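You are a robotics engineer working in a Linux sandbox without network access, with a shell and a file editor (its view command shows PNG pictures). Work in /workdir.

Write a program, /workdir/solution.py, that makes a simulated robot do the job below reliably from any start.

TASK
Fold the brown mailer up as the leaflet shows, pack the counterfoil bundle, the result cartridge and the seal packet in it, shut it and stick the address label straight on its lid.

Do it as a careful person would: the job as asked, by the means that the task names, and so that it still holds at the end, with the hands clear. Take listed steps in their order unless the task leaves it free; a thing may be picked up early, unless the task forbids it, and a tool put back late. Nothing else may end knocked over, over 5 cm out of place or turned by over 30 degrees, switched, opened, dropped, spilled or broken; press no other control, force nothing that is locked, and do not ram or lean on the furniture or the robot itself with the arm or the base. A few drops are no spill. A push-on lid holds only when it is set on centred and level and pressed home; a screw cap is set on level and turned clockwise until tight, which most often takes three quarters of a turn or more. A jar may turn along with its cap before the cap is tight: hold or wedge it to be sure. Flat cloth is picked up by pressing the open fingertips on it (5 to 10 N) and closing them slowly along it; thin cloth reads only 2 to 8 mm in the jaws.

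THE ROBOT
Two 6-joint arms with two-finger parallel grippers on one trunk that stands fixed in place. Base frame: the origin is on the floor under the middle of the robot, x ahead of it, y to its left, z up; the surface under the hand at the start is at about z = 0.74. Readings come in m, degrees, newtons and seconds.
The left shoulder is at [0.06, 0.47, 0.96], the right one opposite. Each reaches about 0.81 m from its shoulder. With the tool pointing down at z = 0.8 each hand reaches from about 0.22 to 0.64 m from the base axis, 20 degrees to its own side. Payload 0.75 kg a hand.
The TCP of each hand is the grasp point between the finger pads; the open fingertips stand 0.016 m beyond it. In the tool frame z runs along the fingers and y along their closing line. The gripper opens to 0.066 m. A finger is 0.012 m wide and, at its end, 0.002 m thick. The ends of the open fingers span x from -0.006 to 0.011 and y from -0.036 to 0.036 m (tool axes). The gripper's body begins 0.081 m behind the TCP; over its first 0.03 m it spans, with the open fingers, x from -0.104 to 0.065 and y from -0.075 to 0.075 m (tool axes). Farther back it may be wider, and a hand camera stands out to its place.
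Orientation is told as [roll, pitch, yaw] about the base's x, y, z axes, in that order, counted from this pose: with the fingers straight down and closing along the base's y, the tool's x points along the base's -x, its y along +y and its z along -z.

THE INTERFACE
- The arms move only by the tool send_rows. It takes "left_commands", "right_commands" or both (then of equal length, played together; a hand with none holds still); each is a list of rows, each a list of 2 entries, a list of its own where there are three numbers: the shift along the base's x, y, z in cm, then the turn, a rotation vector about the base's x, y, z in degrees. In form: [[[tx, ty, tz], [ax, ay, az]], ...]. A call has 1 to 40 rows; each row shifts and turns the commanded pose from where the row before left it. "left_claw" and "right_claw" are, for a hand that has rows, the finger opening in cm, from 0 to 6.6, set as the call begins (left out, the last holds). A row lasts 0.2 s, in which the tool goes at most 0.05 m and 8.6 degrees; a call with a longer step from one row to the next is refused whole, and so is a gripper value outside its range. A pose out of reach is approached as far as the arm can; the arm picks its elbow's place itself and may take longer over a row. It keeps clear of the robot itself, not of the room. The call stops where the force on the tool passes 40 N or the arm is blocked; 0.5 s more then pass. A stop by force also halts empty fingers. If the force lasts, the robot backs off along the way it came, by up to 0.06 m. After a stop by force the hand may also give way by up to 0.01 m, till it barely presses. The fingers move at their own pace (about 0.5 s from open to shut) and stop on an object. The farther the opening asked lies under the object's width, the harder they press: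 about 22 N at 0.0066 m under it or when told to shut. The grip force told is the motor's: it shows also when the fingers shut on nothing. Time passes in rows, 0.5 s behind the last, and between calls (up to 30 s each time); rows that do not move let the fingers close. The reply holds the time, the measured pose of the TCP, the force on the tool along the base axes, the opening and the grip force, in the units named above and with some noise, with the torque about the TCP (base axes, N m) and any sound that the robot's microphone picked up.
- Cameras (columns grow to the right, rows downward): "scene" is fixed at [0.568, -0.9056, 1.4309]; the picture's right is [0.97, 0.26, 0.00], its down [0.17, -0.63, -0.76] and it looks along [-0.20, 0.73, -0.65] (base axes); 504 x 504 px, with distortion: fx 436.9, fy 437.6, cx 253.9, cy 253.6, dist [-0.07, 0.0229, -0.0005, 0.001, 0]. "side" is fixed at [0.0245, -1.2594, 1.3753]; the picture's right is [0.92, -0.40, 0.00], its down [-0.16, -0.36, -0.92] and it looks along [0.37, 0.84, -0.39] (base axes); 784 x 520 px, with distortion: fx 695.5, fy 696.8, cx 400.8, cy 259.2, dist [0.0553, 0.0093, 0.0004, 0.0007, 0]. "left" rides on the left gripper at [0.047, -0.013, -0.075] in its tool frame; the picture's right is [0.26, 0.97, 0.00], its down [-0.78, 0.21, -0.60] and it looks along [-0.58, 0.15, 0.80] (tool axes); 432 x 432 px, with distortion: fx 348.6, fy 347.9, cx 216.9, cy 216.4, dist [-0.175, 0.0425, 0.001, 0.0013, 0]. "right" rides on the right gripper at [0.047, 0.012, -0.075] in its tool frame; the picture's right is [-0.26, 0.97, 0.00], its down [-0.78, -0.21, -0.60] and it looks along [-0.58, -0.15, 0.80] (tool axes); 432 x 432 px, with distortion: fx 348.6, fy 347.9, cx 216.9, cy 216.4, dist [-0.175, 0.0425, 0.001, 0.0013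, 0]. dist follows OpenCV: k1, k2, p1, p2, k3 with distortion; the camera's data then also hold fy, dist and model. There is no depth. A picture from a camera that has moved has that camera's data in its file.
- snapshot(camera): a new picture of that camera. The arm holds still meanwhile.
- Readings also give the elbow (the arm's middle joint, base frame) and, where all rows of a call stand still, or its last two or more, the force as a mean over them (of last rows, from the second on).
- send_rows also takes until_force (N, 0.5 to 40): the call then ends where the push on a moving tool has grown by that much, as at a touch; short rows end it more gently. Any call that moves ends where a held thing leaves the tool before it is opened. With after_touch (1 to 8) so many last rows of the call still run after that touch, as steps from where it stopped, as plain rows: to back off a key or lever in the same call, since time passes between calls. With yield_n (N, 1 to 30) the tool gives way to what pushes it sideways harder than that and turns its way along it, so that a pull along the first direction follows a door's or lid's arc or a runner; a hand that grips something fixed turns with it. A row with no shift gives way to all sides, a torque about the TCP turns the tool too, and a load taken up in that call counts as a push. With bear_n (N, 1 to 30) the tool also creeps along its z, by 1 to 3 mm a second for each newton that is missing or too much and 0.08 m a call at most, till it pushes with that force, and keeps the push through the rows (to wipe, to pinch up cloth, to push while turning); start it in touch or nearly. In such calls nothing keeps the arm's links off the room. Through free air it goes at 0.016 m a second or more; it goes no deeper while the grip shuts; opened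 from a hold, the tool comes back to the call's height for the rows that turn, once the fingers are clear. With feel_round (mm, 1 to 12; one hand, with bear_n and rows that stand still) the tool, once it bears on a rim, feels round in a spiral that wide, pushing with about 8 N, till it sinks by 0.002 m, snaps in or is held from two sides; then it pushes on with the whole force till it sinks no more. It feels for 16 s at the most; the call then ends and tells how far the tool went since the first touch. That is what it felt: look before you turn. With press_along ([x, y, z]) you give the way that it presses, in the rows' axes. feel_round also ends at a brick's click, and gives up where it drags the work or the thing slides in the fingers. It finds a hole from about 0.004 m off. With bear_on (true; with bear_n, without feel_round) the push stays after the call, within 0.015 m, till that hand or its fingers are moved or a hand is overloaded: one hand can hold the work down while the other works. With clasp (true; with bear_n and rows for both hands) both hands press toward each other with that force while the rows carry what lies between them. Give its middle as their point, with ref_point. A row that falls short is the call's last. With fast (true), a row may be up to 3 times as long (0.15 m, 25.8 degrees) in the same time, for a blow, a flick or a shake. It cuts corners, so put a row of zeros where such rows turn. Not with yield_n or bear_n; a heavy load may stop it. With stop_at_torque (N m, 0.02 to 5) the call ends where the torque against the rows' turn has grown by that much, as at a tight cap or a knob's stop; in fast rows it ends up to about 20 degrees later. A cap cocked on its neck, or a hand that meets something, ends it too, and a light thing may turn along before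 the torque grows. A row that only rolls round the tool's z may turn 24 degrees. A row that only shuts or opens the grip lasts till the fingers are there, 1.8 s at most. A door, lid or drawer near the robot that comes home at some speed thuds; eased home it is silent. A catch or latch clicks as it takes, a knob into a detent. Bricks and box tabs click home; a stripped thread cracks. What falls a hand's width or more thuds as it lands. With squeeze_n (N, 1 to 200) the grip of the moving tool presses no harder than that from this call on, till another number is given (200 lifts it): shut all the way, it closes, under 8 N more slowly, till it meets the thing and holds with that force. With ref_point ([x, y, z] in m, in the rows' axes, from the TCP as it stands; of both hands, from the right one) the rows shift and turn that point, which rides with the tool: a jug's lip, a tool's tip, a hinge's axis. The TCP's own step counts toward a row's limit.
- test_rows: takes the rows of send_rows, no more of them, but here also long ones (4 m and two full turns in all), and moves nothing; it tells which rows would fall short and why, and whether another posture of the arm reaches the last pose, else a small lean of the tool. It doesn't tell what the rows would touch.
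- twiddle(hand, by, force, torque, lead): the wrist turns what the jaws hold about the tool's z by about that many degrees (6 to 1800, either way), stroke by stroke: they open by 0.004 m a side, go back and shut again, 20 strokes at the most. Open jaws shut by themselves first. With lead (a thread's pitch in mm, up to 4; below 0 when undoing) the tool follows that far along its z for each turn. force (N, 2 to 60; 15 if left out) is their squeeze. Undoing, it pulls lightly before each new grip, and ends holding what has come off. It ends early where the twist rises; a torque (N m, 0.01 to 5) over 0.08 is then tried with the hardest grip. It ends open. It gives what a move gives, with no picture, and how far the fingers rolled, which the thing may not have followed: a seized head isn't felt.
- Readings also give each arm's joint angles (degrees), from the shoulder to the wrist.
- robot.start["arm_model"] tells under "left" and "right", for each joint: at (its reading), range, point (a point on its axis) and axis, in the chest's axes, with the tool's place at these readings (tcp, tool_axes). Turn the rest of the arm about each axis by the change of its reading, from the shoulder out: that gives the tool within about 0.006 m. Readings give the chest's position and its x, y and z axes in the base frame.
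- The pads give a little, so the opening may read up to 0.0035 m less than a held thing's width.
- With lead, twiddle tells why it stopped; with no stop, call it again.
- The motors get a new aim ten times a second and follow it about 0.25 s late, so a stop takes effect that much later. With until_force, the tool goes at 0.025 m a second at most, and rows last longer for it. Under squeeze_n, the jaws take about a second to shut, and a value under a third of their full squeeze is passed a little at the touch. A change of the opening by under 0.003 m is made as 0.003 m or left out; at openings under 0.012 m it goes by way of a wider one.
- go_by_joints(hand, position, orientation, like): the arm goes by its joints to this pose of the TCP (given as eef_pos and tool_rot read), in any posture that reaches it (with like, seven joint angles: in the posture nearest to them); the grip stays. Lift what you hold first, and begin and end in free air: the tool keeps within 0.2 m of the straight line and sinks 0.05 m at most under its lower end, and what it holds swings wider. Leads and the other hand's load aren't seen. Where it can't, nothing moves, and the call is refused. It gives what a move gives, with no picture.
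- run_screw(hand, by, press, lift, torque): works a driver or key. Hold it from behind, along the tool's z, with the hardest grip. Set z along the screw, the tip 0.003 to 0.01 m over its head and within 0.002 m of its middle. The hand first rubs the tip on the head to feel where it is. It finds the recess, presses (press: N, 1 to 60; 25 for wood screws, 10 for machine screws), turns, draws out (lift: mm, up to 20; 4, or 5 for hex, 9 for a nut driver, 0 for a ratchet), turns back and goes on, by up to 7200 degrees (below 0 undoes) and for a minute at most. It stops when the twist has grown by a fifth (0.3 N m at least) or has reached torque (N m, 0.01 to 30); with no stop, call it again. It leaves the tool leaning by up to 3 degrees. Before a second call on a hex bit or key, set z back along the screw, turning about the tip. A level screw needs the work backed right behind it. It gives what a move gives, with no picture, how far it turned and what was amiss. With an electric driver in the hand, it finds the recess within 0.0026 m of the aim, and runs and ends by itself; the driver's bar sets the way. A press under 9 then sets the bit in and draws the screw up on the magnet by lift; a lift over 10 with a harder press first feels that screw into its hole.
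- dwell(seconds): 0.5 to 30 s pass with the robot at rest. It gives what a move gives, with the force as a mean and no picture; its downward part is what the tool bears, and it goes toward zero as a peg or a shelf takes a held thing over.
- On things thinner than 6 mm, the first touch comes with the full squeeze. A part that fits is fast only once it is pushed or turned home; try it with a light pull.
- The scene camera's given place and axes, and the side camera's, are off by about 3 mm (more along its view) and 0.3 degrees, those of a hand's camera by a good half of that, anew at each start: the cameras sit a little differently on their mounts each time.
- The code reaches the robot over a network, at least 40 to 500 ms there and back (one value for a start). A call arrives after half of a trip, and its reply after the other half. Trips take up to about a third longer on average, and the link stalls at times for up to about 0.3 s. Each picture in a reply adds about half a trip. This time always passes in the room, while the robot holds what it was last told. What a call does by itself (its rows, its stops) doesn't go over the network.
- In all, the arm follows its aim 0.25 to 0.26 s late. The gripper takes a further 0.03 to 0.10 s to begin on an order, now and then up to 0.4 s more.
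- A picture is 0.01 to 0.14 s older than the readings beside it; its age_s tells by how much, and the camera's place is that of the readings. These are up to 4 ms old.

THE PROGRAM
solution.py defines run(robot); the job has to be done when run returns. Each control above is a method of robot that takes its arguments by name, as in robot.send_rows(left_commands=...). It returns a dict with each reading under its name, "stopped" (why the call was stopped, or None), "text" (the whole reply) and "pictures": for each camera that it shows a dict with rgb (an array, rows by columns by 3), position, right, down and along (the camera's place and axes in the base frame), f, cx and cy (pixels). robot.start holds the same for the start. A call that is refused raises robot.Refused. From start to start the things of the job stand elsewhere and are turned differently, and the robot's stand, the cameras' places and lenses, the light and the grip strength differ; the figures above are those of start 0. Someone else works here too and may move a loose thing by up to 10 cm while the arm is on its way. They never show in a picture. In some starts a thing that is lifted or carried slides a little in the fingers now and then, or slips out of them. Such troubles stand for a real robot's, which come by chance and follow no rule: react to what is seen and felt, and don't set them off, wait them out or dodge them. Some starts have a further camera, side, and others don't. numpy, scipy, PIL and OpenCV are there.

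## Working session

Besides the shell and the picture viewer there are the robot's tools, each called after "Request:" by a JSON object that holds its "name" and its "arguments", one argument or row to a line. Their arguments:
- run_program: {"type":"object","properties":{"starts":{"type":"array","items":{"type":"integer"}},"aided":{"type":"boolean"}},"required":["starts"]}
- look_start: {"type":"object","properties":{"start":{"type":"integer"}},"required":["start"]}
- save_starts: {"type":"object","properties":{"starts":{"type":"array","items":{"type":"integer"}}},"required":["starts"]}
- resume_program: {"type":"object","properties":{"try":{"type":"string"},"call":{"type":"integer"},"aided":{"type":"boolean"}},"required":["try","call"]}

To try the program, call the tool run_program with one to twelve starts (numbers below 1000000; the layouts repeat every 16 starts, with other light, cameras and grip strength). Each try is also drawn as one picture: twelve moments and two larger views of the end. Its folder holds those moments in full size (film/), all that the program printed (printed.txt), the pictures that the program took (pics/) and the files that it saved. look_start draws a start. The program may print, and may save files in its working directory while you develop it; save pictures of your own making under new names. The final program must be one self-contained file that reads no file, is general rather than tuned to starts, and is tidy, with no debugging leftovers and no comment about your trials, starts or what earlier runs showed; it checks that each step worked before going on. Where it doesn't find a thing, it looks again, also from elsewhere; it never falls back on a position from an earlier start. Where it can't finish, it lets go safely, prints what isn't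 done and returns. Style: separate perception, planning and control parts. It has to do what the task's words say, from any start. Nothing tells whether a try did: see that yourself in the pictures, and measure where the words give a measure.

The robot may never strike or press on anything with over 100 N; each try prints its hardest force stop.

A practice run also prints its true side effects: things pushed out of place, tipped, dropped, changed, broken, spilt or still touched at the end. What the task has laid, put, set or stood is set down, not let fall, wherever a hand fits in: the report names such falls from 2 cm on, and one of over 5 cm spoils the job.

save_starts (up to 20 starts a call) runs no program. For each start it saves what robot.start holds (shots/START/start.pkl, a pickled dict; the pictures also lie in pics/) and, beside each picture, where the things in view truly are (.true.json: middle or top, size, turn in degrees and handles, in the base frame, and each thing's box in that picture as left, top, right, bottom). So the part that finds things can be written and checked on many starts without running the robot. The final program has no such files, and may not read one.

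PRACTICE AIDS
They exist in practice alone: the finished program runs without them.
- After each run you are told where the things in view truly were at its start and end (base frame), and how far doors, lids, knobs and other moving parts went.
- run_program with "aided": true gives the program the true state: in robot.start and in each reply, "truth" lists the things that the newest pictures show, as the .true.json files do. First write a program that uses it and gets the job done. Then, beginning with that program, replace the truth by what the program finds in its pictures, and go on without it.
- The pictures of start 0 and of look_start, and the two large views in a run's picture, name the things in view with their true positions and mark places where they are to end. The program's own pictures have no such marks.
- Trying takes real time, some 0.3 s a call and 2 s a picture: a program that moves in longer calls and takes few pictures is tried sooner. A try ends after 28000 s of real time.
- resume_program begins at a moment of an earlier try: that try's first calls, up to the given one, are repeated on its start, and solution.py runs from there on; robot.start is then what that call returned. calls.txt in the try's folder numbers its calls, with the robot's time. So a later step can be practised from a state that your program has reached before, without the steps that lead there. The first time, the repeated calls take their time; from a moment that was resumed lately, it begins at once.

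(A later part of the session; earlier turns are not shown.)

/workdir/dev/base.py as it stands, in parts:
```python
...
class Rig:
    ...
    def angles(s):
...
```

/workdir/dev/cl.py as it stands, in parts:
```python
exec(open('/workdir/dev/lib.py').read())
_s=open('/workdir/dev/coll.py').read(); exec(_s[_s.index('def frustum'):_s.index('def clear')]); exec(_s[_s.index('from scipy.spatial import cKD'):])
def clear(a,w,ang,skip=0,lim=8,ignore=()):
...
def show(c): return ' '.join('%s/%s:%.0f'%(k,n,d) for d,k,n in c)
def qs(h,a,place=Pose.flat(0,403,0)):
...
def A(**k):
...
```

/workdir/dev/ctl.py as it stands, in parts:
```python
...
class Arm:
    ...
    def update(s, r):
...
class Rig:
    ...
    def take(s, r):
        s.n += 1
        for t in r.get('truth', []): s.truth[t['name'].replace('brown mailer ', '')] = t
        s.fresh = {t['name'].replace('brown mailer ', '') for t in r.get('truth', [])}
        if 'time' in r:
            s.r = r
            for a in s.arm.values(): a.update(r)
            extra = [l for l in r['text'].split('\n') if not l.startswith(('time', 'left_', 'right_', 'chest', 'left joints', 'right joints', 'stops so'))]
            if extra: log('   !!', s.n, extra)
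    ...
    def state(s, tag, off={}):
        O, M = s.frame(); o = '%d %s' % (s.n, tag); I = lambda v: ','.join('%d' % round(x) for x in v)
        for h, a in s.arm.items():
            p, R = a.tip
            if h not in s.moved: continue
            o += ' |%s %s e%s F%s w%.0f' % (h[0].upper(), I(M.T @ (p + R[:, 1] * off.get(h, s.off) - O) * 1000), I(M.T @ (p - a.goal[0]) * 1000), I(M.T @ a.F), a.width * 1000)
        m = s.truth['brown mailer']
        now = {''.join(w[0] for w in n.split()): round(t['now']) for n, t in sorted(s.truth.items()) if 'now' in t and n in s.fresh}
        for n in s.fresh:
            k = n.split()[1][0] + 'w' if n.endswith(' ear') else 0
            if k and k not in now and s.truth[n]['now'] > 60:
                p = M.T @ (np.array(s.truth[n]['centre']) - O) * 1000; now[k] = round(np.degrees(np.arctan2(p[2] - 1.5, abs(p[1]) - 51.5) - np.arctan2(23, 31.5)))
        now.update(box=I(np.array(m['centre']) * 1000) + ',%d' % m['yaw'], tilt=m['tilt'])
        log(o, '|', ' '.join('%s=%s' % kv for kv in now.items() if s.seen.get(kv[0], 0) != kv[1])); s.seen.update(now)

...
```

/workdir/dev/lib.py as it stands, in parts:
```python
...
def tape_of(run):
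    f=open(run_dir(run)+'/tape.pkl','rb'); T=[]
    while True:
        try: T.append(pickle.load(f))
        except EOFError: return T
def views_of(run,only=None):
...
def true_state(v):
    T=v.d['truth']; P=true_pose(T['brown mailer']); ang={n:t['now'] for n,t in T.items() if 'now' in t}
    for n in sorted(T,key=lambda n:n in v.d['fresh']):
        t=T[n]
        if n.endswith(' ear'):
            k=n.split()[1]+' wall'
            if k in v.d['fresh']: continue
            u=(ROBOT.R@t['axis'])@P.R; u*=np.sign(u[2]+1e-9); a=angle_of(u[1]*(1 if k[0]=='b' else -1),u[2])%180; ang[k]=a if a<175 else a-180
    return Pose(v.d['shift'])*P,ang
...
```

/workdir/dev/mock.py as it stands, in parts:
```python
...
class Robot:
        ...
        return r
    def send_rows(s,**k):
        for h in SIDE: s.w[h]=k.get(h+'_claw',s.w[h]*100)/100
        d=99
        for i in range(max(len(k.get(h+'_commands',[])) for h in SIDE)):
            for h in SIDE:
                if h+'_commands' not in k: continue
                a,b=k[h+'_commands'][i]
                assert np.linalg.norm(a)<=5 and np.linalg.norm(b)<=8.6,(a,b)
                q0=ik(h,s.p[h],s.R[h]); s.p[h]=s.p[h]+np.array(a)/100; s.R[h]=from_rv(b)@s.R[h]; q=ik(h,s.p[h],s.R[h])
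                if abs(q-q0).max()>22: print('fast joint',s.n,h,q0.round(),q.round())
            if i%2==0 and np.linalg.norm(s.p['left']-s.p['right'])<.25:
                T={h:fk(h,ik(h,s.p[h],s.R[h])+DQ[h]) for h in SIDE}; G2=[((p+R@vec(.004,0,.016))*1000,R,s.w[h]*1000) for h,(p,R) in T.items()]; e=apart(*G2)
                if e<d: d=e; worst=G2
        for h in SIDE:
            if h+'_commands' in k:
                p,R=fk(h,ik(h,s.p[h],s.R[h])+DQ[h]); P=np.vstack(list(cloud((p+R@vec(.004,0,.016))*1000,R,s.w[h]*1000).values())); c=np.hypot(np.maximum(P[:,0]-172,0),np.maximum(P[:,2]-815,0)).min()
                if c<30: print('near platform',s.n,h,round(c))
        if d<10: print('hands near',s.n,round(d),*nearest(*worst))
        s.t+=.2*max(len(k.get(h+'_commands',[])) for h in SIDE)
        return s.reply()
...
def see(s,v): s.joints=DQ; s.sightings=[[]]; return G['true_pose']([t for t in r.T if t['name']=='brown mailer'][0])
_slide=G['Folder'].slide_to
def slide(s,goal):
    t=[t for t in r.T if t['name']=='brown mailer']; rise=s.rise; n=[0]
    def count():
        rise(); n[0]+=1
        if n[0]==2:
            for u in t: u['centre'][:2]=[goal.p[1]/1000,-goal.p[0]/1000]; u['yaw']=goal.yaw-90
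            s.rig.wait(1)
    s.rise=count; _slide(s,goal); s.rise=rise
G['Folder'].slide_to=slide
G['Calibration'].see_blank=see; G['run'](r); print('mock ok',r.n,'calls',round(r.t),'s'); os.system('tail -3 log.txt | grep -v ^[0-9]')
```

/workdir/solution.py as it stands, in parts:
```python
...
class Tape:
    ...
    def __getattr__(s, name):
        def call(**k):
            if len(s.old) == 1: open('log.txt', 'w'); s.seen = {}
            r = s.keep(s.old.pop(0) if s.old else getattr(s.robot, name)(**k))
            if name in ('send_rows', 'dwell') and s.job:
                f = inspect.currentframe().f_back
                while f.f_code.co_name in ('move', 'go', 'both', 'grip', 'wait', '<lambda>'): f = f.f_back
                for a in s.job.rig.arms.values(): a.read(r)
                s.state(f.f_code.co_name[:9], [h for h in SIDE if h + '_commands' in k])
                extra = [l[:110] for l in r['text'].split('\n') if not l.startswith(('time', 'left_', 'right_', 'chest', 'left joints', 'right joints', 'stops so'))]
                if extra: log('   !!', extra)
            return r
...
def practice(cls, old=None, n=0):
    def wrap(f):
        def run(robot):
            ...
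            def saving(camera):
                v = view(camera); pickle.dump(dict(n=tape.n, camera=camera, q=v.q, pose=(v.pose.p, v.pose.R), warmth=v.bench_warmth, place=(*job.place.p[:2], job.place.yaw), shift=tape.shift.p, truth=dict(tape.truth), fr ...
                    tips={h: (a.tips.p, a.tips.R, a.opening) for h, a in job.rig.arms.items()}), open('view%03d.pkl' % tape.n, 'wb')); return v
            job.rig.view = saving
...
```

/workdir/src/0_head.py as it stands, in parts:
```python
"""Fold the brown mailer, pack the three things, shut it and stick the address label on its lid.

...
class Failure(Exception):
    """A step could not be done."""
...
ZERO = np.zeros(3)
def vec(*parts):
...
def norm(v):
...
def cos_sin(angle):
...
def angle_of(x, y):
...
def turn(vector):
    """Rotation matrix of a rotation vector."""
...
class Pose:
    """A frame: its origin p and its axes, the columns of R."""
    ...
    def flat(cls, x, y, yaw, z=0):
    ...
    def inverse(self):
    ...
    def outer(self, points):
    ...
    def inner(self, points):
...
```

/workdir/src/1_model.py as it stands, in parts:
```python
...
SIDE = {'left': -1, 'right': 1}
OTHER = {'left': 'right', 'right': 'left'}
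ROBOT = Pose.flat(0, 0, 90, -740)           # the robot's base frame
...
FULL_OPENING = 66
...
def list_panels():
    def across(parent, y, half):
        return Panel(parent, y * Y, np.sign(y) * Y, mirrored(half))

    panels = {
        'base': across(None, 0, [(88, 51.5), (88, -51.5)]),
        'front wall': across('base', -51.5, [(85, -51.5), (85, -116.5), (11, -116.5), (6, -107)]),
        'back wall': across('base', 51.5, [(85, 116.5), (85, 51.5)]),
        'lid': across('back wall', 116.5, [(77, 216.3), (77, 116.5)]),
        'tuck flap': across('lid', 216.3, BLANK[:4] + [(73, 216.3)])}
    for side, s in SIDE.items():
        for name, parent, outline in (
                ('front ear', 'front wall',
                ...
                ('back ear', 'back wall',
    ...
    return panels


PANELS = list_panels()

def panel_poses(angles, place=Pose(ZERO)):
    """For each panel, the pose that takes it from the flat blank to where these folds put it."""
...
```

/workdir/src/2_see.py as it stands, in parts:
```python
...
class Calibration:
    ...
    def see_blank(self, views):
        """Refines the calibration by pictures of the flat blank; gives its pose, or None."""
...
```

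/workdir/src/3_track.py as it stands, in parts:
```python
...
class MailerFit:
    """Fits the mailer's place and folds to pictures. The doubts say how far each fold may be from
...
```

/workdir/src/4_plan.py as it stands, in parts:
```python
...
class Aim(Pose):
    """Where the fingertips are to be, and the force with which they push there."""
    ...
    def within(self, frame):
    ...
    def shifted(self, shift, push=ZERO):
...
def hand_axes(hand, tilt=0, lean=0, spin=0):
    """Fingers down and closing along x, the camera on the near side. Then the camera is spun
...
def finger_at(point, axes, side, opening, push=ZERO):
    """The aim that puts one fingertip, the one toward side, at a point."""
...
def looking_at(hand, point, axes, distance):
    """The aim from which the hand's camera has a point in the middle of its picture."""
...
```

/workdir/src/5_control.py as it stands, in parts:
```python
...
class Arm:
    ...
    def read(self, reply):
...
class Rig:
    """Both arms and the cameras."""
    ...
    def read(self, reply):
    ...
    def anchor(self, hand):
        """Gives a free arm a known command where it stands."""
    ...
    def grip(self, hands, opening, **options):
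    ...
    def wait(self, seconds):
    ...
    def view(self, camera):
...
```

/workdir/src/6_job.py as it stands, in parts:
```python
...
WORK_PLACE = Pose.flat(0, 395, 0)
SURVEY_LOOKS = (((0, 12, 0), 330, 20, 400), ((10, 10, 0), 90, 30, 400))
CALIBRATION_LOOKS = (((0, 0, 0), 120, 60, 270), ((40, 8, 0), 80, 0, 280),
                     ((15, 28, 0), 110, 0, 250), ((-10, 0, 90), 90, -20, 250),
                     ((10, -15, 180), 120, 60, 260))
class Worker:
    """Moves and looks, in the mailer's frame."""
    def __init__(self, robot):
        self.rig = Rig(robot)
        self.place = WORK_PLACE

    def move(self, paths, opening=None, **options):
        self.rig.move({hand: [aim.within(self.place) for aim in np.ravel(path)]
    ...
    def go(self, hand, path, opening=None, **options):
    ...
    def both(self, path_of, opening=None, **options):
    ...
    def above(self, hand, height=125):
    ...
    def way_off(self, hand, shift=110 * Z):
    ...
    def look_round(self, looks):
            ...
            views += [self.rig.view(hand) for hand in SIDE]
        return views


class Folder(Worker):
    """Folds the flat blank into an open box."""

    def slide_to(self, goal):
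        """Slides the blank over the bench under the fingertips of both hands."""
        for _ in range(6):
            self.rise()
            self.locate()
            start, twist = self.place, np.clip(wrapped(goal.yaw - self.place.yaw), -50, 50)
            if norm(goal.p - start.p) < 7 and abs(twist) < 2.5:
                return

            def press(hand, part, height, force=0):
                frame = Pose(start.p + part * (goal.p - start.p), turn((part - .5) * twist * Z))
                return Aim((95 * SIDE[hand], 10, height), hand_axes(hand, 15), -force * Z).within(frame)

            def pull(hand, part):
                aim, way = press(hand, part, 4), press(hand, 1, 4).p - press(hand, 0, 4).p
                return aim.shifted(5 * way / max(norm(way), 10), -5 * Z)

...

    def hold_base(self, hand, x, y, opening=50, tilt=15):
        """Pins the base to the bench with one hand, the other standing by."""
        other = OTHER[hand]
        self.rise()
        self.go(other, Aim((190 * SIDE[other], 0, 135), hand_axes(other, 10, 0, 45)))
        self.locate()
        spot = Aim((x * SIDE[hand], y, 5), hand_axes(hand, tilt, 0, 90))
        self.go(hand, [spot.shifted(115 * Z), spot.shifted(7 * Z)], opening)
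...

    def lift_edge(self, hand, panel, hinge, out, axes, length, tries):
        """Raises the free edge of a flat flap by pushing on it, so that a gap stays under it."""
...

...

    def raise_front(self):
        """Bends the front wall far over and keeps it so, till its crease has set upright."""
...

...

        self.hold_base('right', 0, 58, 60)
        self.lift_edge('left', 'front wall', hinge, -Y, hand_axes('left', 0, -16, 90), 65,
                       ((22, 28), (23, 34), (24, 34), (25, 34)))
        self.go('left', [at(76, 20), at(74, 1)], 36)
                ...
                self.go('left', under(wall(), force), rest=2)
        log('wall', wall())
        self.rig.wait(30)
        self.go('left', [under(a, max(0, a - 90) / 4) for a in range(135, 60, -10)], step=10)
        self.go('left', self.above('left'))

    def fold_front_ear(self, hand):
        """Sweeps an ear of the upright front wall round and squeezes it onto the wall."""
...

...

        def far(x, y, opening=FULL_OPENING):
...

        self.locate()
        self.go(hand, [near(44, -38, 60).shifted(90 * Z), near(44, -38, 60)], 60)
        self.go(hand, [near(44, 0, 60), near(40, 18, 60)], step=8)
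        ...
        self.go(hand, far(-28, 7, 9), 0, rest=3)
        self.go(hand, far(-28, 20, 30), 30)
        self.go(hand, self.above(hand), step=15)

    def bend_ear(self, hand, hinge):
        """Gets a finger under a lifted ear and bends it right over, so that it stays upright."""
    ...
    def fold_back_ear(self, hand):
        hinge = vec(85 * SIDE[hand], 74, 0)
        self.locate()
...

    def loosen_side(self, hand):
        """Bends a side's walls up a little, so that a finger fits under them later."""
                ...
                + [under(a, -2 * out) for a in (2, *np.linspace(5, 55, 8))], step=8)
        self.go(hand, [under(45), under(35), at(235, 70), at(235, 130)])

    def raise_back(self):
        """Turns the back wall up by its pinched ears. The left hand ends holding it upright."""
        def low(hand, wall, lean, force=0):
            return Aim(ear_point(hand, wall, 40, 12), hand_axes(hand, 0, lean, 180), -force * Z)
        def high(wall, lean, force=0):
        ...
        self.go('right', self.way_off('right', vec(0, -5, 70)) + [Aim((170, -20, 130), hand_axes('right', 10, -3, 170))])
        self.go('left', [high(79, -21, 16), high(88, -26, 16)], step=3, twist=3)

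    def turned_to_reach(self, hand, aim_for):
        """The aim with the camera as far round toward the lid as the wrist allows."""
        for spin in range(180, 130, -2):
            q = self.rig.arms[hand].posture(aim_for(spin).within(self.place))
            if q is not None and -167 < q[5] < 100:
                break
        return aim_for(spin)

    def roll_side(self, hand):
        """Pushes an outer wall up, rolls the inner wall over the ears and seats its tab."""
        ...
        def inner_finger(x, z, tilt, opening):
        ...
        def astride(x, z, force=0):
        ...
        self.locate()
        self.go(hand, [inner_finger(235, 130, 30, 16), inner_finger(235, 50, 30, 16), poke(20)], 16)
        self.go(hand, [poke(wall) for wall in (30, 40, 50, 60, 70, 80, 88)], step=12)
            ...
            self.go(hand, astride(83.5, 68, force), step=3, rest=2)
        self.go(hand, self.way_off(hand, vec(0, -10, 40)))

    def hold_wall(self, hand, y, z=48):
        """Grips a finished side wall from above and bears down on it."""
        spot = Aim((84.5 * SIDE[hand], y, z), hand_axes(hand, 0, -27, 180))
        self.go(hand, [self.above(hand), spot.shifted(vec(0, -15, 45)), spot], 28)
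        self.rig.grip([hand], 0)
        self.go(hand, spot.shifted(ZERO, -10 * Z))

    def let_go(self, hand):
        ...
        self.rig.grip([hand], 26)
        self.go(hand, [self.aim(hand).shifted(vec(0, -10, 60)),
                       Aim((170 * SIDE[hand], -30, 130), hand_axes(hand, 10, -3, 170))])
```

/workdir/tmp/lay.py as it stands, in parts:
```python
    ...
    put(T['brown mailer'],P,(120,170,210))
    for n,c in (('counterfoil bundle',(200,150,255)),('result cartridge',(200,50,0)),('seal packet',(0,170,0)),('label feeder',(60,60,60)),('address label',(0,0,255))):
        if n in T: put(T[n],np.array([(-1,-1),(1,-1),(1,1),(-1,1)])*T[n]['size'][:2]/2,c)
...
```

View /workdir/tmp/a.png

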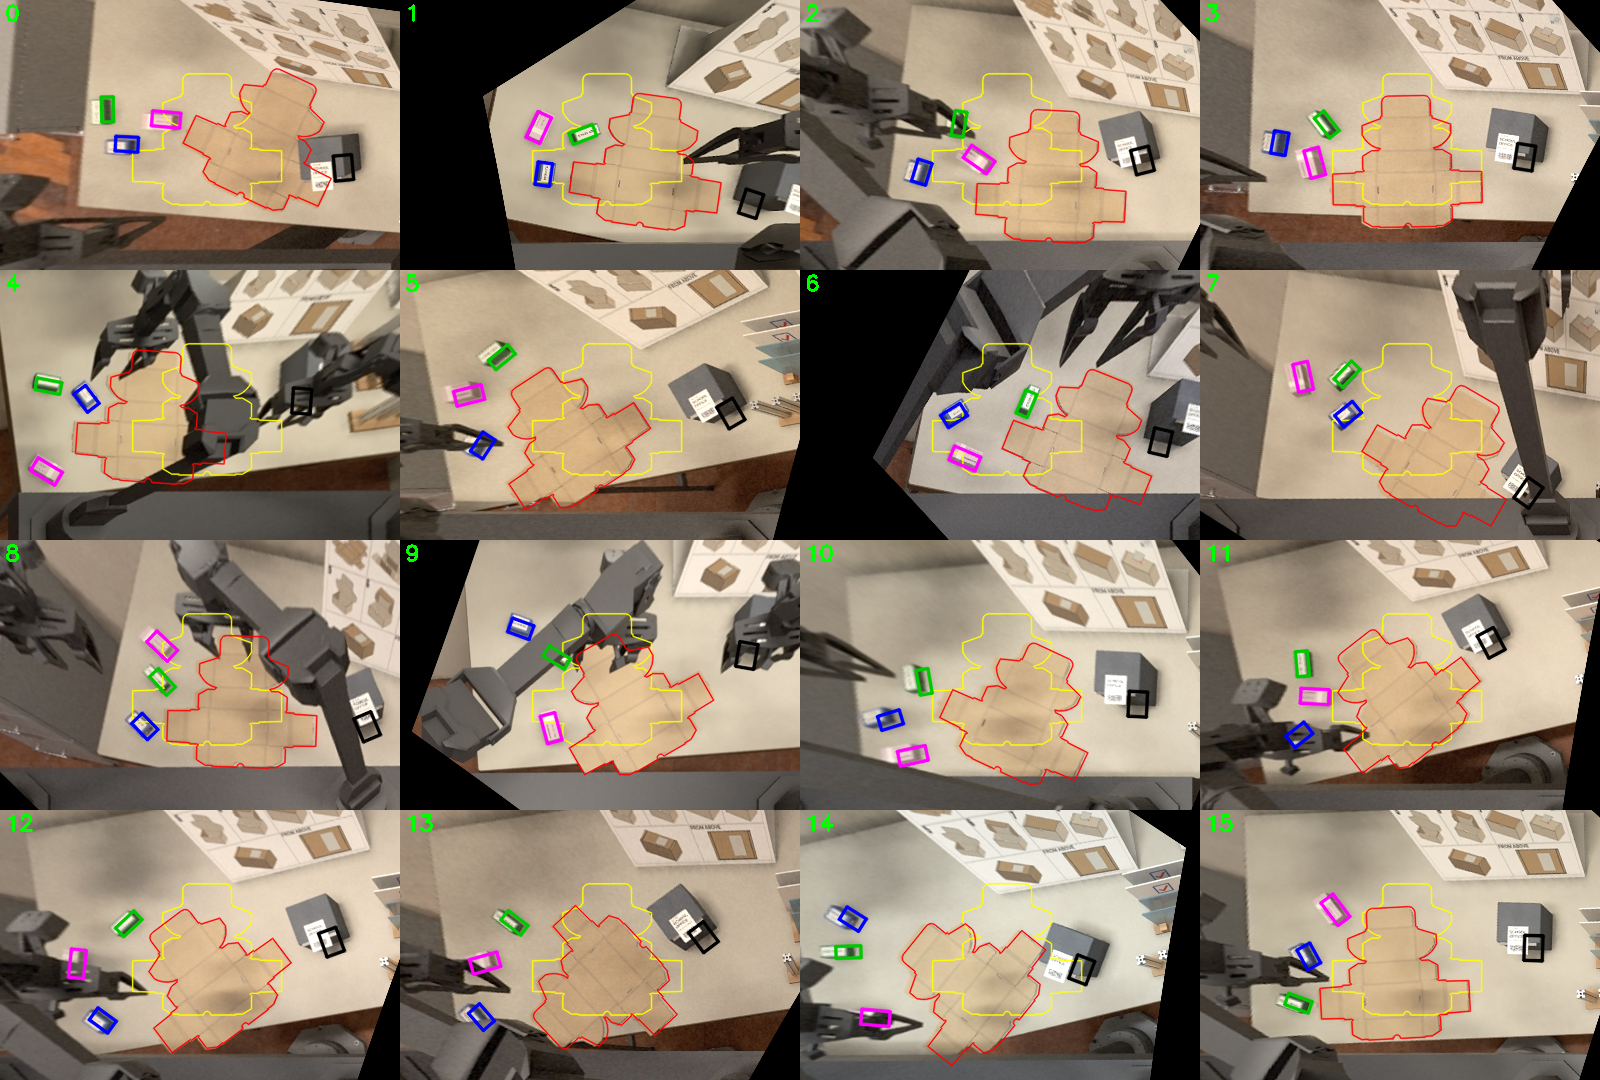

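```bash
cd /workdir
cat dev/coll.py; cat > tmp/t.py <<'E'
exec(open('/workdir/dev/cl.py').read())
BOX=dict(fw=88,bw=88,lfe=90,rfe=90,lbe=90,rbe=90,low=90,row=90,lwt=81,rwt=81,liw=98,riw=98); PL=Pose.flat(0,375,0)
print('holders')
for x,z,t,st in ((0,44,38,dict(tf=120)),(0,44,42,dict(tf=120)),(0,75,38,dict(tf=60)),(45,55,42,dict(tf=60,rlw=92)),(40,52,40,dict(tf=60,rlw=88)),(45,75,42,dict(tf=60,rlw=88))):
    a=Aim((x,-53,z),hand_axes('right',t,0,90)); print(x,z,t,qs('right',a,PL),show(clear(a,4,A(**BOX,**st),lim=14,ignore=('front wall',))))
print('wing')
for t in (68,):
  for om in (-10,30,60,90,125,170):
    c,n=cos_sin(om); w=50 if om<160 else 7; r=42 if om<160 else 30
    a=finger_at(vec(77+r*c,55-r*n,112),hand_axes('right',t,0,90),-Y,w); print(om,qs('right',a,PL),show(clear(a,w,A(**BOX,tf=60,rlw=max(0,om+2)),lim=12)))
E
python3 tmp/t.py
```

```text
exec(open('/workdir/dev/kin.py').read()); exec(open('/workdir/dev/box.py').read())
def cs(a): return np.cos(np.radians(a)),np.sin(np.radians(a))
def frustum(z0,x0,y0,z1,x1,y1,ds=3):
    P=[]
    for t in np.linspace(0,1,int(abs(z1-z0)/ds)+2):
        x=np.array(x0)*(1-t)+np.array(x1)*t; y=np.array(y0)*(1-t)+np.array(y1)*t
        X,Y=np.meshgrid(np.linspace(*x,int(abs(x[1]-x[0])/ds)+2),np.linspace(*y,int(abs(y[1]-y[0])/ds)+2)); m=np.ones(X.shape,bool)
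        if 0<t<1: m[1:-1,1:-1]=0
        P.append(np.c_[X[m],Y[m],X[m]*0+z0+(z1-z0)*t])
    return np.vstack(P)
def block(x,y,z): return frustum(z[0],x,y,z[1],x,y,4)
FING=np.vstack([frustum(16,(-1,9),(0,2.5),-42,(-26,28),(0,26)),block((-26,28),(0,26),(-42,-62))])
BODY={'rail':block((-15,20),(-75,75),(-62,-95)),'plate':block((-30,35),(-50,50),(-81,-95)),'cam':block((42,67),(-25,25),(-63,-87)),'dummy':block((-110,-72),(-23,23),(-92,-138)),'motor':block((-72,25),(-25,25),(-95,-135)),'wrist':block((-35,35),(-35,35),(-135,-230))}
def parts(w):
    d=dict(BODY); d['f+']=FING+[0,w/2,0]; d['f-']=FING*[1,-1,1]-[0,w/2,0]; return d
def polydist(Q,poly):
    poly=np.array(poly,float); a=poly; b=np.roll(poly,-1,0); e=b-a; d=Q[:,None,:2]-a
    t=np.clip((d*e).sum(2)/(e*e).sum(1),0,1); dist=np.linalg.norm(d-t[...,None]*e,axis=2).min(1)
    with np.errstate(all='ignore'): ins=(((a[:,1]>Q[:,1:2])!=(b[:,1]>Q[:,1:2]))&(Q[:,:1]<a[:,0]+e[:,0]*(Q[:,1:2]-a[:,1])/e[:,1])).sum(1)%2==1
    return np.hypot(np.where(ins,0,dist),Q[:,2])-1.5
def cloud(p,R,w,skip=0): return {k:(v[v[:,2]<=16-skip]-[4,0,16])@R.T+p for k,v in parts(w).items()}
def clear(p,R,w,ang,skip=12,lim=8):
    """p: tip centre (mm, mailer frame). returns near misses"""
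    Fr=panel_frames(ang); out=[]
    for k,P in cloud(p,R,w,skip).items():
        if P[:,2].min()<lim: out.append((P[:,2].min(),k,'table'))
        for n,(A,t) in Fr.items():
            Q=(P-t)@A; Q=Q[abs(Q[:,2])<lim+1.5]
            if len(Q):
                d=polydist(Q,CARD[n][3]).min()
                if d<lim: out.append((d,k,n))
    return sorted(out)
def show(c): return ' '.join('%s/%s:%.0f'%(k,n,d) for d,k,n in c)
MM=rz(-90); OO=vec(.39,0,.74)
def joints(h,p,R):
    R=MM@R; q=ik(h,OO+MM@p/1000-R@vec(.004,0,.016),R)
    return None if q is None else q.round()
from scipy.spatial import cKDTree
def apart(a,b): return cKDTree(np.vstack(list(cloud(*a).values()))).query(np.vstack(list(cloud(*b).values()))[::3],distance_upper_bound=30)[0].min()
def nearest(a,b):
    A,B=cloud(*a),cloud(*b); T={k:cKDTree(v) for k,v in A.items()}
    return min((T[i].query(v[::3],distance_upper_bound=30)[0].min(),i,j) for i in A for j,v in B.items())[1:]
holders
0 44 38 [ 52  35 101  62  25 -91] rail/tf:-1 plate/tf:5 cam/rwt:6 cam/row:6 cam/fw:8 cam/riw:9 cam/rfe:9
0 44 42 [  51   35  103   76   25 -105] rail/tf:-1 cam/rwt:2 cam/row:2 cam/fw:4 plate/tf:5 cam/rfe:5 cam/riw:6
0 75 38 [ 52  31 101  55  27 -83] rail/tf:10
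45 55 42 [  47   29  112   80   27 -113] f-/riw:1 f-/rwt:1 f-/row:5 f-/rfe:5 rail/rlw:6 f+/riw:6 f+/rwt:6 f+/rfe:6 f+/row:6 plate/rlw:11
40 52 40 [  48   30  110   74   26 -106] rail/rlw:-1 f-/riw:2 f-/rwt:2 plate/rlw:3 f+/riw:6 f+/rwt:6 f-/rfe:7 f-/row:7 f+/rfe:7 f+/row:8
45 75 42 [  47   26  112   74   28 -107] rail/rlw:3
wing
-10 [  21   38  101   90   60 -134] f+/rlw:-1
30 [  23   35  107   93   59 -138] f+/rlw:-1
60 [  26   34  109   97   57 -140] f+/rlw:-1
90 [  29   35  108   99   55 -139] f+/rlw:-1 f-/rlw:6 f-/l:6
125 [  31   37  103   99   53 -136] f+/rlw:-1
170 [  31   38  100   98   53 -135] f-/l:-1 f-/rlw:-1 f+/rlw:-0 f+/l:4
```

```bash
cd /workdir
python3 - <<'E'
p='/workdir/src/6_job.py'; s=open(p).read()
def rep(a,b,n=1):
    global s
    assert s.count(a)>=1,a
    s=s.replace(a,b) if n==0 else s.replace(a,b,n)
rep('''        self.place = WORK_PLACE

''','''        self.place, self.angles, self.locked = WORK_PLACE, dict.fromkeys(PANELS, 0), set()

''')
rep('''        return views

''','''        return views

    def lookout(self, hand, spin=90):
        if self.angles['back wall'] < 30:
            return looking_at(hand, vec(125 * SIDE[hand], 40, 0), hand_axes(hand, 8, 0, spin), 290)
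        return looking_at(hand, vec(75 * SIDE[hand], 10, 60), hand_axes(hand, 28, 0, spin), 300)

    def locate(self, hands=tuple(SIDE), unsure=()):
        """Sees where the mailer is and how it is folded, with hands that are clear of it."""
        doubts = {name: 3 for name in PANELS if abs(self.angles[name]) > 2 and name not in self.locked}
        doubts.update(dict.fromkeys(unsure, 25))
        views = []
        for spin, shift in ((90, ZERO), (50, 70 * Z), (130, 70 * Z)):
            self.move({hand: self.lookout(hand, spin).shifted(shift) for hand in hands}, FULL_OPENING, rest=1)
            views += [self.rig.view(hand) for hand in hands]
            fit = MailerFit(views, self.place, self.angles, doubts)
            if fit.near().agreement > .62 or fit.far().agreement > .62:
                self.place, self.angles = fit.place, fit.angles
                return fit
        raise Failure('the mailer is lost from sight')

''')
rep('''        self.go(other, Aim((190 * SIDE[other], 0, 135), hand_axes(other, 10, 0, 45)))
        self.locate()
''','''        self.locate()
''')
rep('''        other = OTHER[hand]
        self.rise()''','''        self.rise()''')
rep('''            self.locate()
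            if panel_poses(self.angles)[panel].outer(hinge + length * out)[2] > 5.5:
                return
        raise Failure(f'the {panel} does not lift')
''','')
rep("def lift_edge(self, hand, panel, hinge,","def lift_edge(self, hand, hinge,")
rep("""'left', 'front wall', hinge, -Y, hand_axes('left', 0, -16, 90), 65,
                       ((22, 28), (23, 34), (24, 34), (25, 34)))""","""'left', hinge, -Y, hand_axes('left', 0, -16, 90), 65, ((22, 28), (23, 34)))""")
rep("        log('wall', wall())\n","")
rep('''        self.go('left', self.above('left'))

''','''        self.rise()
        self.angles['front wall'] = 88
        self.locate(unsure=['front wall'])
        return self.angles['front wall'] > 85

''')
rep('''        self.locate()
        self.go(hand, [near(44, -38''','''        self.go(hand, [near(44, -38''')
rep('''        self.go(hand, far(-28, 20, 30), 30)
        self.go(hand, self.above(hand), step=15)
''','''        caught = self.rig.arms[hand].opening > 4
        self.go(hand, far(-28, 50), FULL_OPENING)
        self.go(hand, [far(-28, y).shifted(27 * Z) for y in (58, 72, 72, 52)], step=8)
        self.go(hand, self.above(hand), step=15)
        self.angles[f'{hand} front ear'] = 90
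        self.locate([hand])
        return caught
''')
rep('''        self.locate()
        self.lift_edge(hand, f'{hand} back ear', hinge, SIDE[hand] * X, hand_axes(hand, 16), 48,
                       ((12, 33), (14, 33), (16, 33)))
        self.bend_ear(hand, hinge)
''','''        self.lift_edge(hand, hinge, SIDE[hand] * X, hand_axes(hand, 16), 48, [(12, 33)])
        self.bend_ear(hand, hinge)
        self.angles[ear] = 45
        self.locate([hand], [ear])
        return self.angles[ear] > 75
''')
rep("        hinge = vec(85 * SIDE[hand], 74, 0)","        hinge, ear = vec(85 * SIDE[hand], 74, 0), f'{hand} back ear'")
rep('''        self.locate()
        self.lift_edge(hand, f'{hand} inner wall', 138.5 * out + 10 * Y, out, hand_axes(hand, 16), 85,
                       ((12, 38), (14, 38), (16, 38)))
''','''        self.lift_edge(hand, 138.5 * out + 10 * Y, out, hand_axes(hand, 16), 85, [(12, 38)])
''')
rep('''at(235, 70), at(235, 130)])
''','''at(235, 70), at(235, 130)])
        self.angles.update(zip(side_panels(hand), (20, 7, 5)))
        self.locate([hand], side_panels(hand)[:1])
        return self.angles[f'{hand} outer wall'] > 10
''')
rep('''        self.rise()
        self.both(lambda hand: [Aim((140 * SIDE[hand], 20, 140), hand_axes(hand, 0, 0, spin))
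                                for spin in (90, 180)], FULL_OPENING)
        self.locate()
''','''        self.rise()
        self.locate()
        self.both(lambda hand: Aim((140 * SIDE[hand], 20, 140), hand_axes(hand, 0, 0, 180)))
''')
rep('''        self.go('left', [high(79, -21, 16), high(88, -26, 16)], step=3, twist=3)
''','''        self.go('left', [high(79, -21, 16), high(88, -26, 16)], step=3, twist=3)
        self.angles['back wall'] = 82
        self.locate(['right'], ['back wall'])
        for _ in range(4):
            if abs(short := 88 - self.angles['back wall']) < 1.3:
                break
            aim = self.aim('left')
            self.go('left', aim.shifted(short * vec(0, -.6, -.7), aim.push), step=2)
            self.angles['back wall'] = 88
            self.locate(['right'])
''')
rep('''        self.locate()
        self.go(hand, [inner_finger(235, 130''','''        self.go(hand, [inner_finger(235, 130''')
rep('''        self.locate()
        self.go(hand, astride(83.5, 76), 0)
''','''        self.go(hand, self.aside(hand))
        self.angles.update(zip(side_panels(hand), (90, 76, 104)))
        self.locate([hand], side_panels(hand))
        if self.angles[f'{hand} outer wall'] < 75:
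            return False
        self.go(hand, [self.aside(hand), astride(83.5, 90), astride(83.5, 76)], 0)
''')
rep('''        self.go(hand, self.way_off(hand, vec(0, -10, 40)))
''','''        self.go(hand, self.way_off(hand, vec(0, -10, 40)))
        self.angles.update(zip(side_panels(hand), (89.5, 81, 98.5)))
        self.locked.update(side_panels(hand), [f'{hand} front ear', f'{hand} back ear'])
        return True

    def aside(self, hand):
        return Aim((170 * SIDE[hand], -30, 130), hand_axes(hand, 10, -3, 170))
''')
rep('''        self.go(hand, [self.aim(hand).shifted(vec(0, -10, 60)),
                       Aim((170 * SIDE[hand], -30, 130), hand_axes(hand, 10, -3, 170))])''','''        self.go(hand, [self.aim(hand).shifted(vec(0, -10, 60)), self.aside(hand)])

    def beside_lid(self, hand, x, y, z, tilt, opening):
        """The aim with the near finger so far out from a wing's hinge and before the lid's middle."""
        upright = panel_poses(self.angles)['lid'] * panel_poses({'back wall': 90})['lid'].inverse()
        return finger_at(vec(SIDE[hand] * (77 + x), 51.5 - y, z), hand_axes(hand, tilt, 0, 90), -Y,
                         opening).within(upright)

    def hold_lid(self, hand):
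        """Grips the upright lid from the side, over its flat wing."""
        self.go(hand, [self.beside_lid(hand, x, 15, 120, 80, 30) for x in (100, 70, -16)], 30)
        self.rig.grip([hand], 0)
        self.go(hand, self.aim(hand).shifted(ZERO, -8 * Z))

    def bend_tuck(self, hand, most):
        """Bends the tuck flap over the held lid, far enough to stay part way."""
        def behind(angle, gap=0, force=0):
            flap = panel_poses({**self.angles, 'tuck flap': angle})['tuck flap']
            return finger_at(flap.outer((-30 * SIDE[hand], 263, -1.5 - gap)), hand_axes(hand, 25, 0, 90), Y,
                             FULL_OPENING, force * flap.R[:, 2])

        start = behind(self.angles['tuck flap'], 12)
        self.go(hand, [self.above(hand, 250), start.shifted(40 * Z), start])
        self.go(hand, [behind(a, 0, a / 12) for a in np.linspace(self.angles['tuck flap'], most, 9)], step=7, rest=2)
        self.go(hand, [behind(a, 3) for a in np.linspace(most - 12, 45, 4)]
                + [start.shifted(vec(0, -30, 25)), self.lookout(hand).shifted(110 * Z)], step=15)

    def fold_wing(self, hand):
        """Sweeps a wing round and squeezes it onto the lid."""
        def at(x, y, opening=46):
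            return self.beside_lid(hand, x, y, 120, 70, opening)

        self.go(hand, [at(100, -22), at(75, -22), at(46, -22)], 46)
        self.go(hand, [at(*r * cos_sin(a) + 2.5 * cos_sin(a - 90))
                       for a, r in ((0, 47), (20, 47), (40, 45), (60, 42), (80, 39), (100, 38), (120, 39), (135, 40))], step=6)
        self.go(hand, at(-33, 18, 22), 22)
        self.go(hand, at(-38, 7, 9), 0, rest=2)
        self.go(hand, self.aim(hand).shifted(ZERO, -6 * Z))

    def free_wings(self):
        def at(hand, x, y, opening):
            return self.beside_lid(hand, x, y, 120, 70, opening)

        self.both(lambda hand: at(hand, -38, 7, 9))
        self.both(lambda hand: at(hand, -30, 26, 34), 34)
        self.both(lambda hand: [at(hand, x, y, 50) for x, y in ((-14, 38), (20, 40), (90, 40))], 50, step=10)

    def fold_lid_flaps(self):
        self.hold_lid('left')
        self.locate(['right'], ['lid'])
        self.bend_tuck('right', 122)
        self.angles['tuck flap'] = 55
        self.locate(['right'], ['tuck flap', 'lid'])
        self.fold_wing('right')
        self.go('left', self.aim('left').shifted(ZERO))
        self.rig.grip(['left'], 30)
        self.go('left', self.beside_lid('left', 80, 15, 120, 80, 30))
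        self.angles['right lid wing'] = 172
        self.locate(['left'], ['lid'])
        self.fold_wing('left')
        self.rig.wait(6)
        self.free_wings()
        self.angles.update({'left lid wing': 92, 'right lid wing': 92})
        self.locate(unsure=['lid', 'left lid wing', 'right lid wing'])

    def tuck_in(self):
        """Brings the lid down by its tuck flap and steers that in, against a finger behind the box."""
        def on_flap(lid, angle, gap=0, force=0):
            flap = panel_poses({'back wall': 89, 'lid': lid + 1, 'tuck flap': angle})['tuck flap']
            point = flap.outer((-10, 254, -1.5 - gap - 4.5 * abs(flap.R[:, 2] @ axes[:, 0])))
            return Aim(point, axes, force * flap.R[:, 2])

        axes = hand_axes('right', 0, -20, 180)
        wall = panel_poses(self.angles)['back wall'].outer((-10, 106, -4.5))
        stop = Aim(wall, turn(-28 * Z) @ hand_axes('left', 55, 0, 90))
        self.go('left', [stop.shifted(vec(-170, 40, 40)), stop.shifted(12 * Y)], 0)
        lid, angle = self.angles['back wall'] + self.angles['lid'] - 90, self.angles['tuck flap']
        start = on_flap(lid, angle, 12)
        self.go('right', [self.above('right', 230), start.shifted(vec(100, 0, 35)), start.shifted(25 * Z), start], 44)
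        self.go('left', stop, step=4)
        for lid, angle, force in ((lid, angle, 0), (18, 70, 4), (32, 80, 7), (41, 92, 10), (46, 104, 13), (49, 113, 15), (56, 112, 15),
                                  (62, 108, 13), (68, 104, 11)):
            aim = on_flap(lid, angle, 0, force)
            self.move({'right': aim, 'left': stop.shifted(ZERO, -max(aim.push[1], 0) * Y)}, step=4)
        self.move({'right': on_flap(68, 104, 5), 'left': stop})
        self.move({'right': self.above('right', 150), 'left': [stop.shifted(12 * Y), stop.shifted(vec(-170, 40, 60))]})
        self.angles.update({'lid': 68, 'tuck flap': 100})
        self.locate(unsure=['lid', 'tuck flap'])

    def press_lid(self):
        def on_lid(lid, gap=0, force=0):
            pose = panel_poses({'back wall': 90, 'lid': lid})['lid']
            return Aim(pose.outer((0, 196, -1.5 - gap)), hand_axes('right', 0, -10, 180), -force * Z)

        lid = self.angles['back wall'] + self.angles['lid'] - 90
        self.go('right', [on_lid(lid, 12).shifted(vec(100, 0, 40)), on_lid(lid, 12)], 50)
        self.go('right', [on_lid(lid), on_lid(lid + 3, 0, 6), on_lid(90, 0, 12)], step=4, rest=2)
        self.go('right', self.way_off('right', 70 * Z))
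        self.angles.update({'lid': 90, 'tuck flap': 90})
        self.locate(unsure=['lid'])
''')
open(p,'w').write(s)
p='/workdir/src/1_model.py'; s=open(p).read()
rep('''def panel_poses(''','''def side_panels(side):
    return [f'{side} outer wall', f'{side} wall top', f'{side} inner wall']


def panel_poses(''')
open(p,'w').write(s)
E
cat > dev/harness.py <<'E'

# ---------------- practice harness (never part of the final program)
import pickle, glob, inspect, traceback, io
def log(*a):
    with open('log.txt', 'a') as f: print(*a, file=f)
def ints(v): return ','.join('%d' % round(x) for x in v)
def short(n): return ''.join(w[0] for w in n.split())
def true_pose(t): return Pose.flat(-1000*t['centre'][1], 1000*t['centre'][0], t['yaw']+90)
class Tape:
    def __init__(s, robot):
        s.robot = robot; s.Refused = robot.Refused; s.f = open('tape.pkl', 'wb'); s.n = -1; s.truth = {}; s.seen = {}; s.job = None; s.shift = Pose(ZERO)
        s.start = s.keep(dict(robot.start))
    def keep(s, r):
        s.n += 1; pickle.dump((s.n, r), s.f); s.f.flush()
        s.fresh = {t['name'].replace('brown mailer ', ''): t for t in r.get('truth', [])}; s.truth.update(s.fresh); return r
    def true_place(s): return s.shift * true_pose(s.truth['brown mailer'])
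    def state(s, tag, hands):
        j = s.job; o = '%d %s' % (s.n, tag); B = s.true_place() if 'brown mailer' in s.truth else j.place
        for h in hands:
            a = j.rig.arms[h]
            o += ' |%s %s e%s F%s w%.0f' % (h[0].upper(), ints(B.inner(a.tips.p)), ints((a.tips.p - a.aim.p) @ B.R), ints(a.force @ B.R), a.opening)
        now = {short(n): round(t['now']) for n, t in sorted(s.fresh.items()) if 'now' in t}
        if 'brown mailer' in s.truth:
            T = true_pose(s.truth['brown mailer'])
            for n, t in s.fresh.items():
                k = n.split()[1][0] + 'w' if n.endswith(' ear') else 'LID' if n.endswith('wing') else 0
                if k and k not in now: u = (ROBOT.R @ t['axis']) @ T.R; now[k] = round(angle_of(u[1] * (-1 if k == 'fw' else 1), u[2]) + 3) % 180 - 3
            now.update(box=ints((*B.p[:2], B.yaw)), tilt=s.truth['brown mailer']['tilt'])
            for n in ('counterfoil bundle', 'result cartridge', 'seal packet', 'address label'):
                if n in s.fresh:
                    t = s.fresh[n]; P = true_pose(t); Q = T.inverse() * P; P = Q if norm(Q.p) < 90 else P; now[short(n)] = ints((*P.p[:2], 1000*t['centre'][2]-740, P.yaw, t['tilt']))
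        ch = {k: v for k, v in now.items() if (k not in s.seen or abs(vec(*v.split(',')) - vec(*s.seen[k].split(','))).max() > 1 if isinstance(v, str) else abs(s.seen.get(k, 0) - v) > 1)}
        log(o, '|', ' '.join('%s=%s' % kv for kv in ch.items())); s.seen.update(ch)
    def __getattr__(s, name):
        def call(**k):
            r = s.keep(getattr(s.robot, name)(**k))
            if name in ('send_rows', 'dwell') and s.job:
                f = inspect.currentframe().f_back
                while f.f_code.co_name in ('move', 'go', 'both', 'grip', 'wait', 'send', '<lambda>'): f = f.f_back
                for a in s.job.rig.arms.values(): a.read(r)
                s.state(f.f_code.co_name[:11], [h for h in SIDE if h + '_commands' in k])
                extra = [l[:110] for l in r['text'].split('\n') if not l.startswith(('time', 'left_', 'right_', 'chest', 'left joints', 'right joints', 'stops so'))]
                if extra: log('   !!', extra)
            return r
        return call
def practice(cls, stages, old=None, at=None):
    def run(robot):
        tape = Tape(robot); G = globals()
        class Out(pickle.Pickler):
            def persistent_id(s, o): return 'tape' if o is tape else o.__name__ if isinstance(o, type) and G.get(o.__name__) is o else None
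        class In(pickle.Unpickler):
            def persistent_load(s, n): return tape if n == 'tape' else G.get(n, cls)
        job = cls(tape); todo = list(stages)
        if old and robot.start.get('time', 1) > 0:
            was, tape.n, tape.truth, tape.shift = In(open(glob.glob('/workdir/runs/%s*/at_%s.pkl' % (old, at))[0], 'rb')).load()
            vars(job).update(vars(was)); todo = todo[[f.__name__ for f in todo].index(at):]
        tape.job = job; view, locate = Rig.view, Worker.locate
        def saving(rig, camera):
            v = view(rig, camera); pickle.dump(dict(n=tape.n, camera=camera, q=v.q, pose=(v.pose.p, v.pose.R), warmth=v.bench_warmth, place=(*job.place.p[:2], job.place.yaw), shift=tape.shift.p, truth=dict(tape.truth), fresh=set(tape.fresh), angles=dict(job.angles),
                tips={h: (a.tips.p, a.tips.R, a.opening) for h, a in job.rig.arms.items()}), open('view%03d.pkl' % tape.n, 'wb')); return v
        told = {}
        def locating(s, *a, **k):
            r = locate(s, *a, **k); o = '%d  SEE ag%.2f' % (tape.n, FITS[-1].agreement if FITS else 0)
            if 'brown mailer' in tape.fresh: d = tape.true_place().inverse() * s.place; o += ' err %.1f,%.1f,%.1f' % (*d.p[:2], d.yaw)
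            else: o += ' at ' + ints((*s.place.p[:2], s.place.yaw))
            ch = {n: a for n, a in s.angles.items() if abs(a - told.get(n, 0)) > (1.2 if n in ('front wall', 'back wall', 'lid') else 4)}; told.update(ch)
            log(o, ' '.join('%s~%.0f' % (short(n), a) for n, a in ch.items())); return r
        FITS = []; init = MailerFit.__init__
        def noting(s, *a, **k): FITS[:] = [s]; init(s, *a, **k)
        Rig.view, Worker.locate, MailerFit.__init__ = saving, locating, noting
        try:
            for f in todo:
                with open('at_%s.pkl' % f.__name__, 'wb') as file: Out(file).dump((job, tape.n, tape.truth, tape.shift))
                log('== %s at call %d' % (f.__name__, tape.n)); f(job, tape)
        except Exception as e: log('EXC', repr(e), [(t.name, t.lineno) for t in traceback.extract_tb(e.__traceback__)][1:]); job.rig.view('scene')
    return run
def end(job, tape): job.rig.view('scene')
E
cat > dev/x4.py <<'E'
def begin(job, tape):
    for h in SIDE: job.rig.anchor(h)
    C = job.rig.calibration
    job.place = C.see_blank(job.look_round(SURVEY_LOOKS + CALIBRATION_LOOKS) + [job.rig.view('scene')])
    if tape.truth: tape.shift = Pose(job.place.p - true_pose(tape.truth['brown mailer']).p); log('shift', tape.shift.p.round(1), len(C.sightings[0]))
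def ok(b):
    if not b: raise Failure('check')
def front(job,tape): job.slide_to(Pose.flat(0,403,0)); ok(job.raise_front()); job.slide_to(Pose.flat(0,375,0))
def ears(job,tape):
    job.hold_base('right',70,20); ok(job.fold_back_ear('left'))
    job.hold_base('left',70,4,42); ok(job.fold_back_ear('right'))
    for h in ('right','left'): job.hold_base(OTHER[h],30,45); ok(job.fold_front_ear(h)); ok(job.loosen_side(h))
def back(job,tape): job.raise_back()
def rollr(job,tape): ok(job.roll_side('right'))
def rolll(job,tape):
    job.hold_wall('right',20); job.let_go('left'); job.locate(['left']); ok(job.roll_side('left')); job.go('left',job.aside('left')); job.let_go('right'); job.locate()
def flaps(job,tape): job.fold_lid_flaps(); job.rig.view('scene')
def shut(job,tape): job.tuck_in(); job.rig.view('scene')
def press(job,tape): job.press_lid()
run=practice(Folder,[begin,front,ears,back,rollr,rolll,flaps,shut,press,end])
E
python3 - <<'E'
p='/workdir/dev/mock.py'; s=open(p).read()
s=s[:s.index("_slide=G[")]+'''_slide=G['Folder'].slide_to
def slide(s,goal,*a):
    rise=s.rise; n=[0]
    def count():
        rise(); n[0]+=1
        if n[0]==2: s.place=goal
    s.rise=count; _slide(s,goal,*a); del s.rise
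G['Folder'].slide_to=slide
def near(s):
    s.agreement=1
    for n in s.angles:
        if n.endswith('ear') and s.angles[n]: s.angles[n]=89
    return s
G['MailerFit'].near=near; G['ok']=lambda b:0
G['Calibration'].see_blank=see; G['run'](r); print('mock ok',r.n,'calls',round(r.t),'s'); os.system('grep -e EXC -e == log.txt | tr "\\\\n" " "')
'''
open(p,'w').write(s)
p='/workdir/dev/lib.py'; s=open(p).read()
s=s.replace("""T=[]
    while True:
        try: T.append(pickle.load(f))""","""T={}
    while True:
        try: r=pickle.load(f); T.update([r if isinstance(r,tuple) else (len(T),r)])""")
open(p,'w').write(s)
E
./build x4 && python3 dev/mock.py
```

```text
== begin at call 0 == front at call 24 == ears at call 78 == back at call 174 == rollr at call 198 == rolll at call 227 == flaps at call 271 == shut at call 304 == press at call 322 == end at call 328 near platform 52 left 22
hands near 91 7 plate dummy
hands near 92 7 plate dummy
hands near 129 7 dummy plate
hands near 130 1 dummy f-
hands near 131 0 dummy f-
hands near 159 7 plate dummy
hands near 160 1 f+ dummy
hands near 161 1 f+ dummy
hands near 170 10 f- dummy
hands near 209 8 rail rail
hands near 246 8 rail rail
hands near 306 10 dummy f-
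mock ok 329 calls 620 s
```

```bash
cd /workdir && python3 - <<'E'
p='/workdir/src/6_job.py'; s=open(p).read()
s=s.replace('''        self.go(hand, far(-28, 50), FULL_OPENING)
        self.go(hand, [far(-28, y).shifted(27 * Z) for y in (58, 72, 72, 52)], step=8)
''','''        self.go(hand, far(-28, 46), FULL_OPENING)
        self.go(hand, [far(-28, y, 30).shifted(27 * Z) for y in (22, 36, 36, 18)], 30, step=8)
''')
open(p,'w').write(s)
E
./build x4 && python3 dev/mock.py | grep -v ==
```

```text
hands near 91 7 plate dummy
hands near 92 7 plate dummy
hands near 130 8 dummy plate
hands near 160 6 plate dummy
hands near 170 10 f- dummy
hands near 209 8 rail rail
hands near 246 7 rail rail
hands near 306 10 dummy f-
mock ok 329 calls 620 s
```

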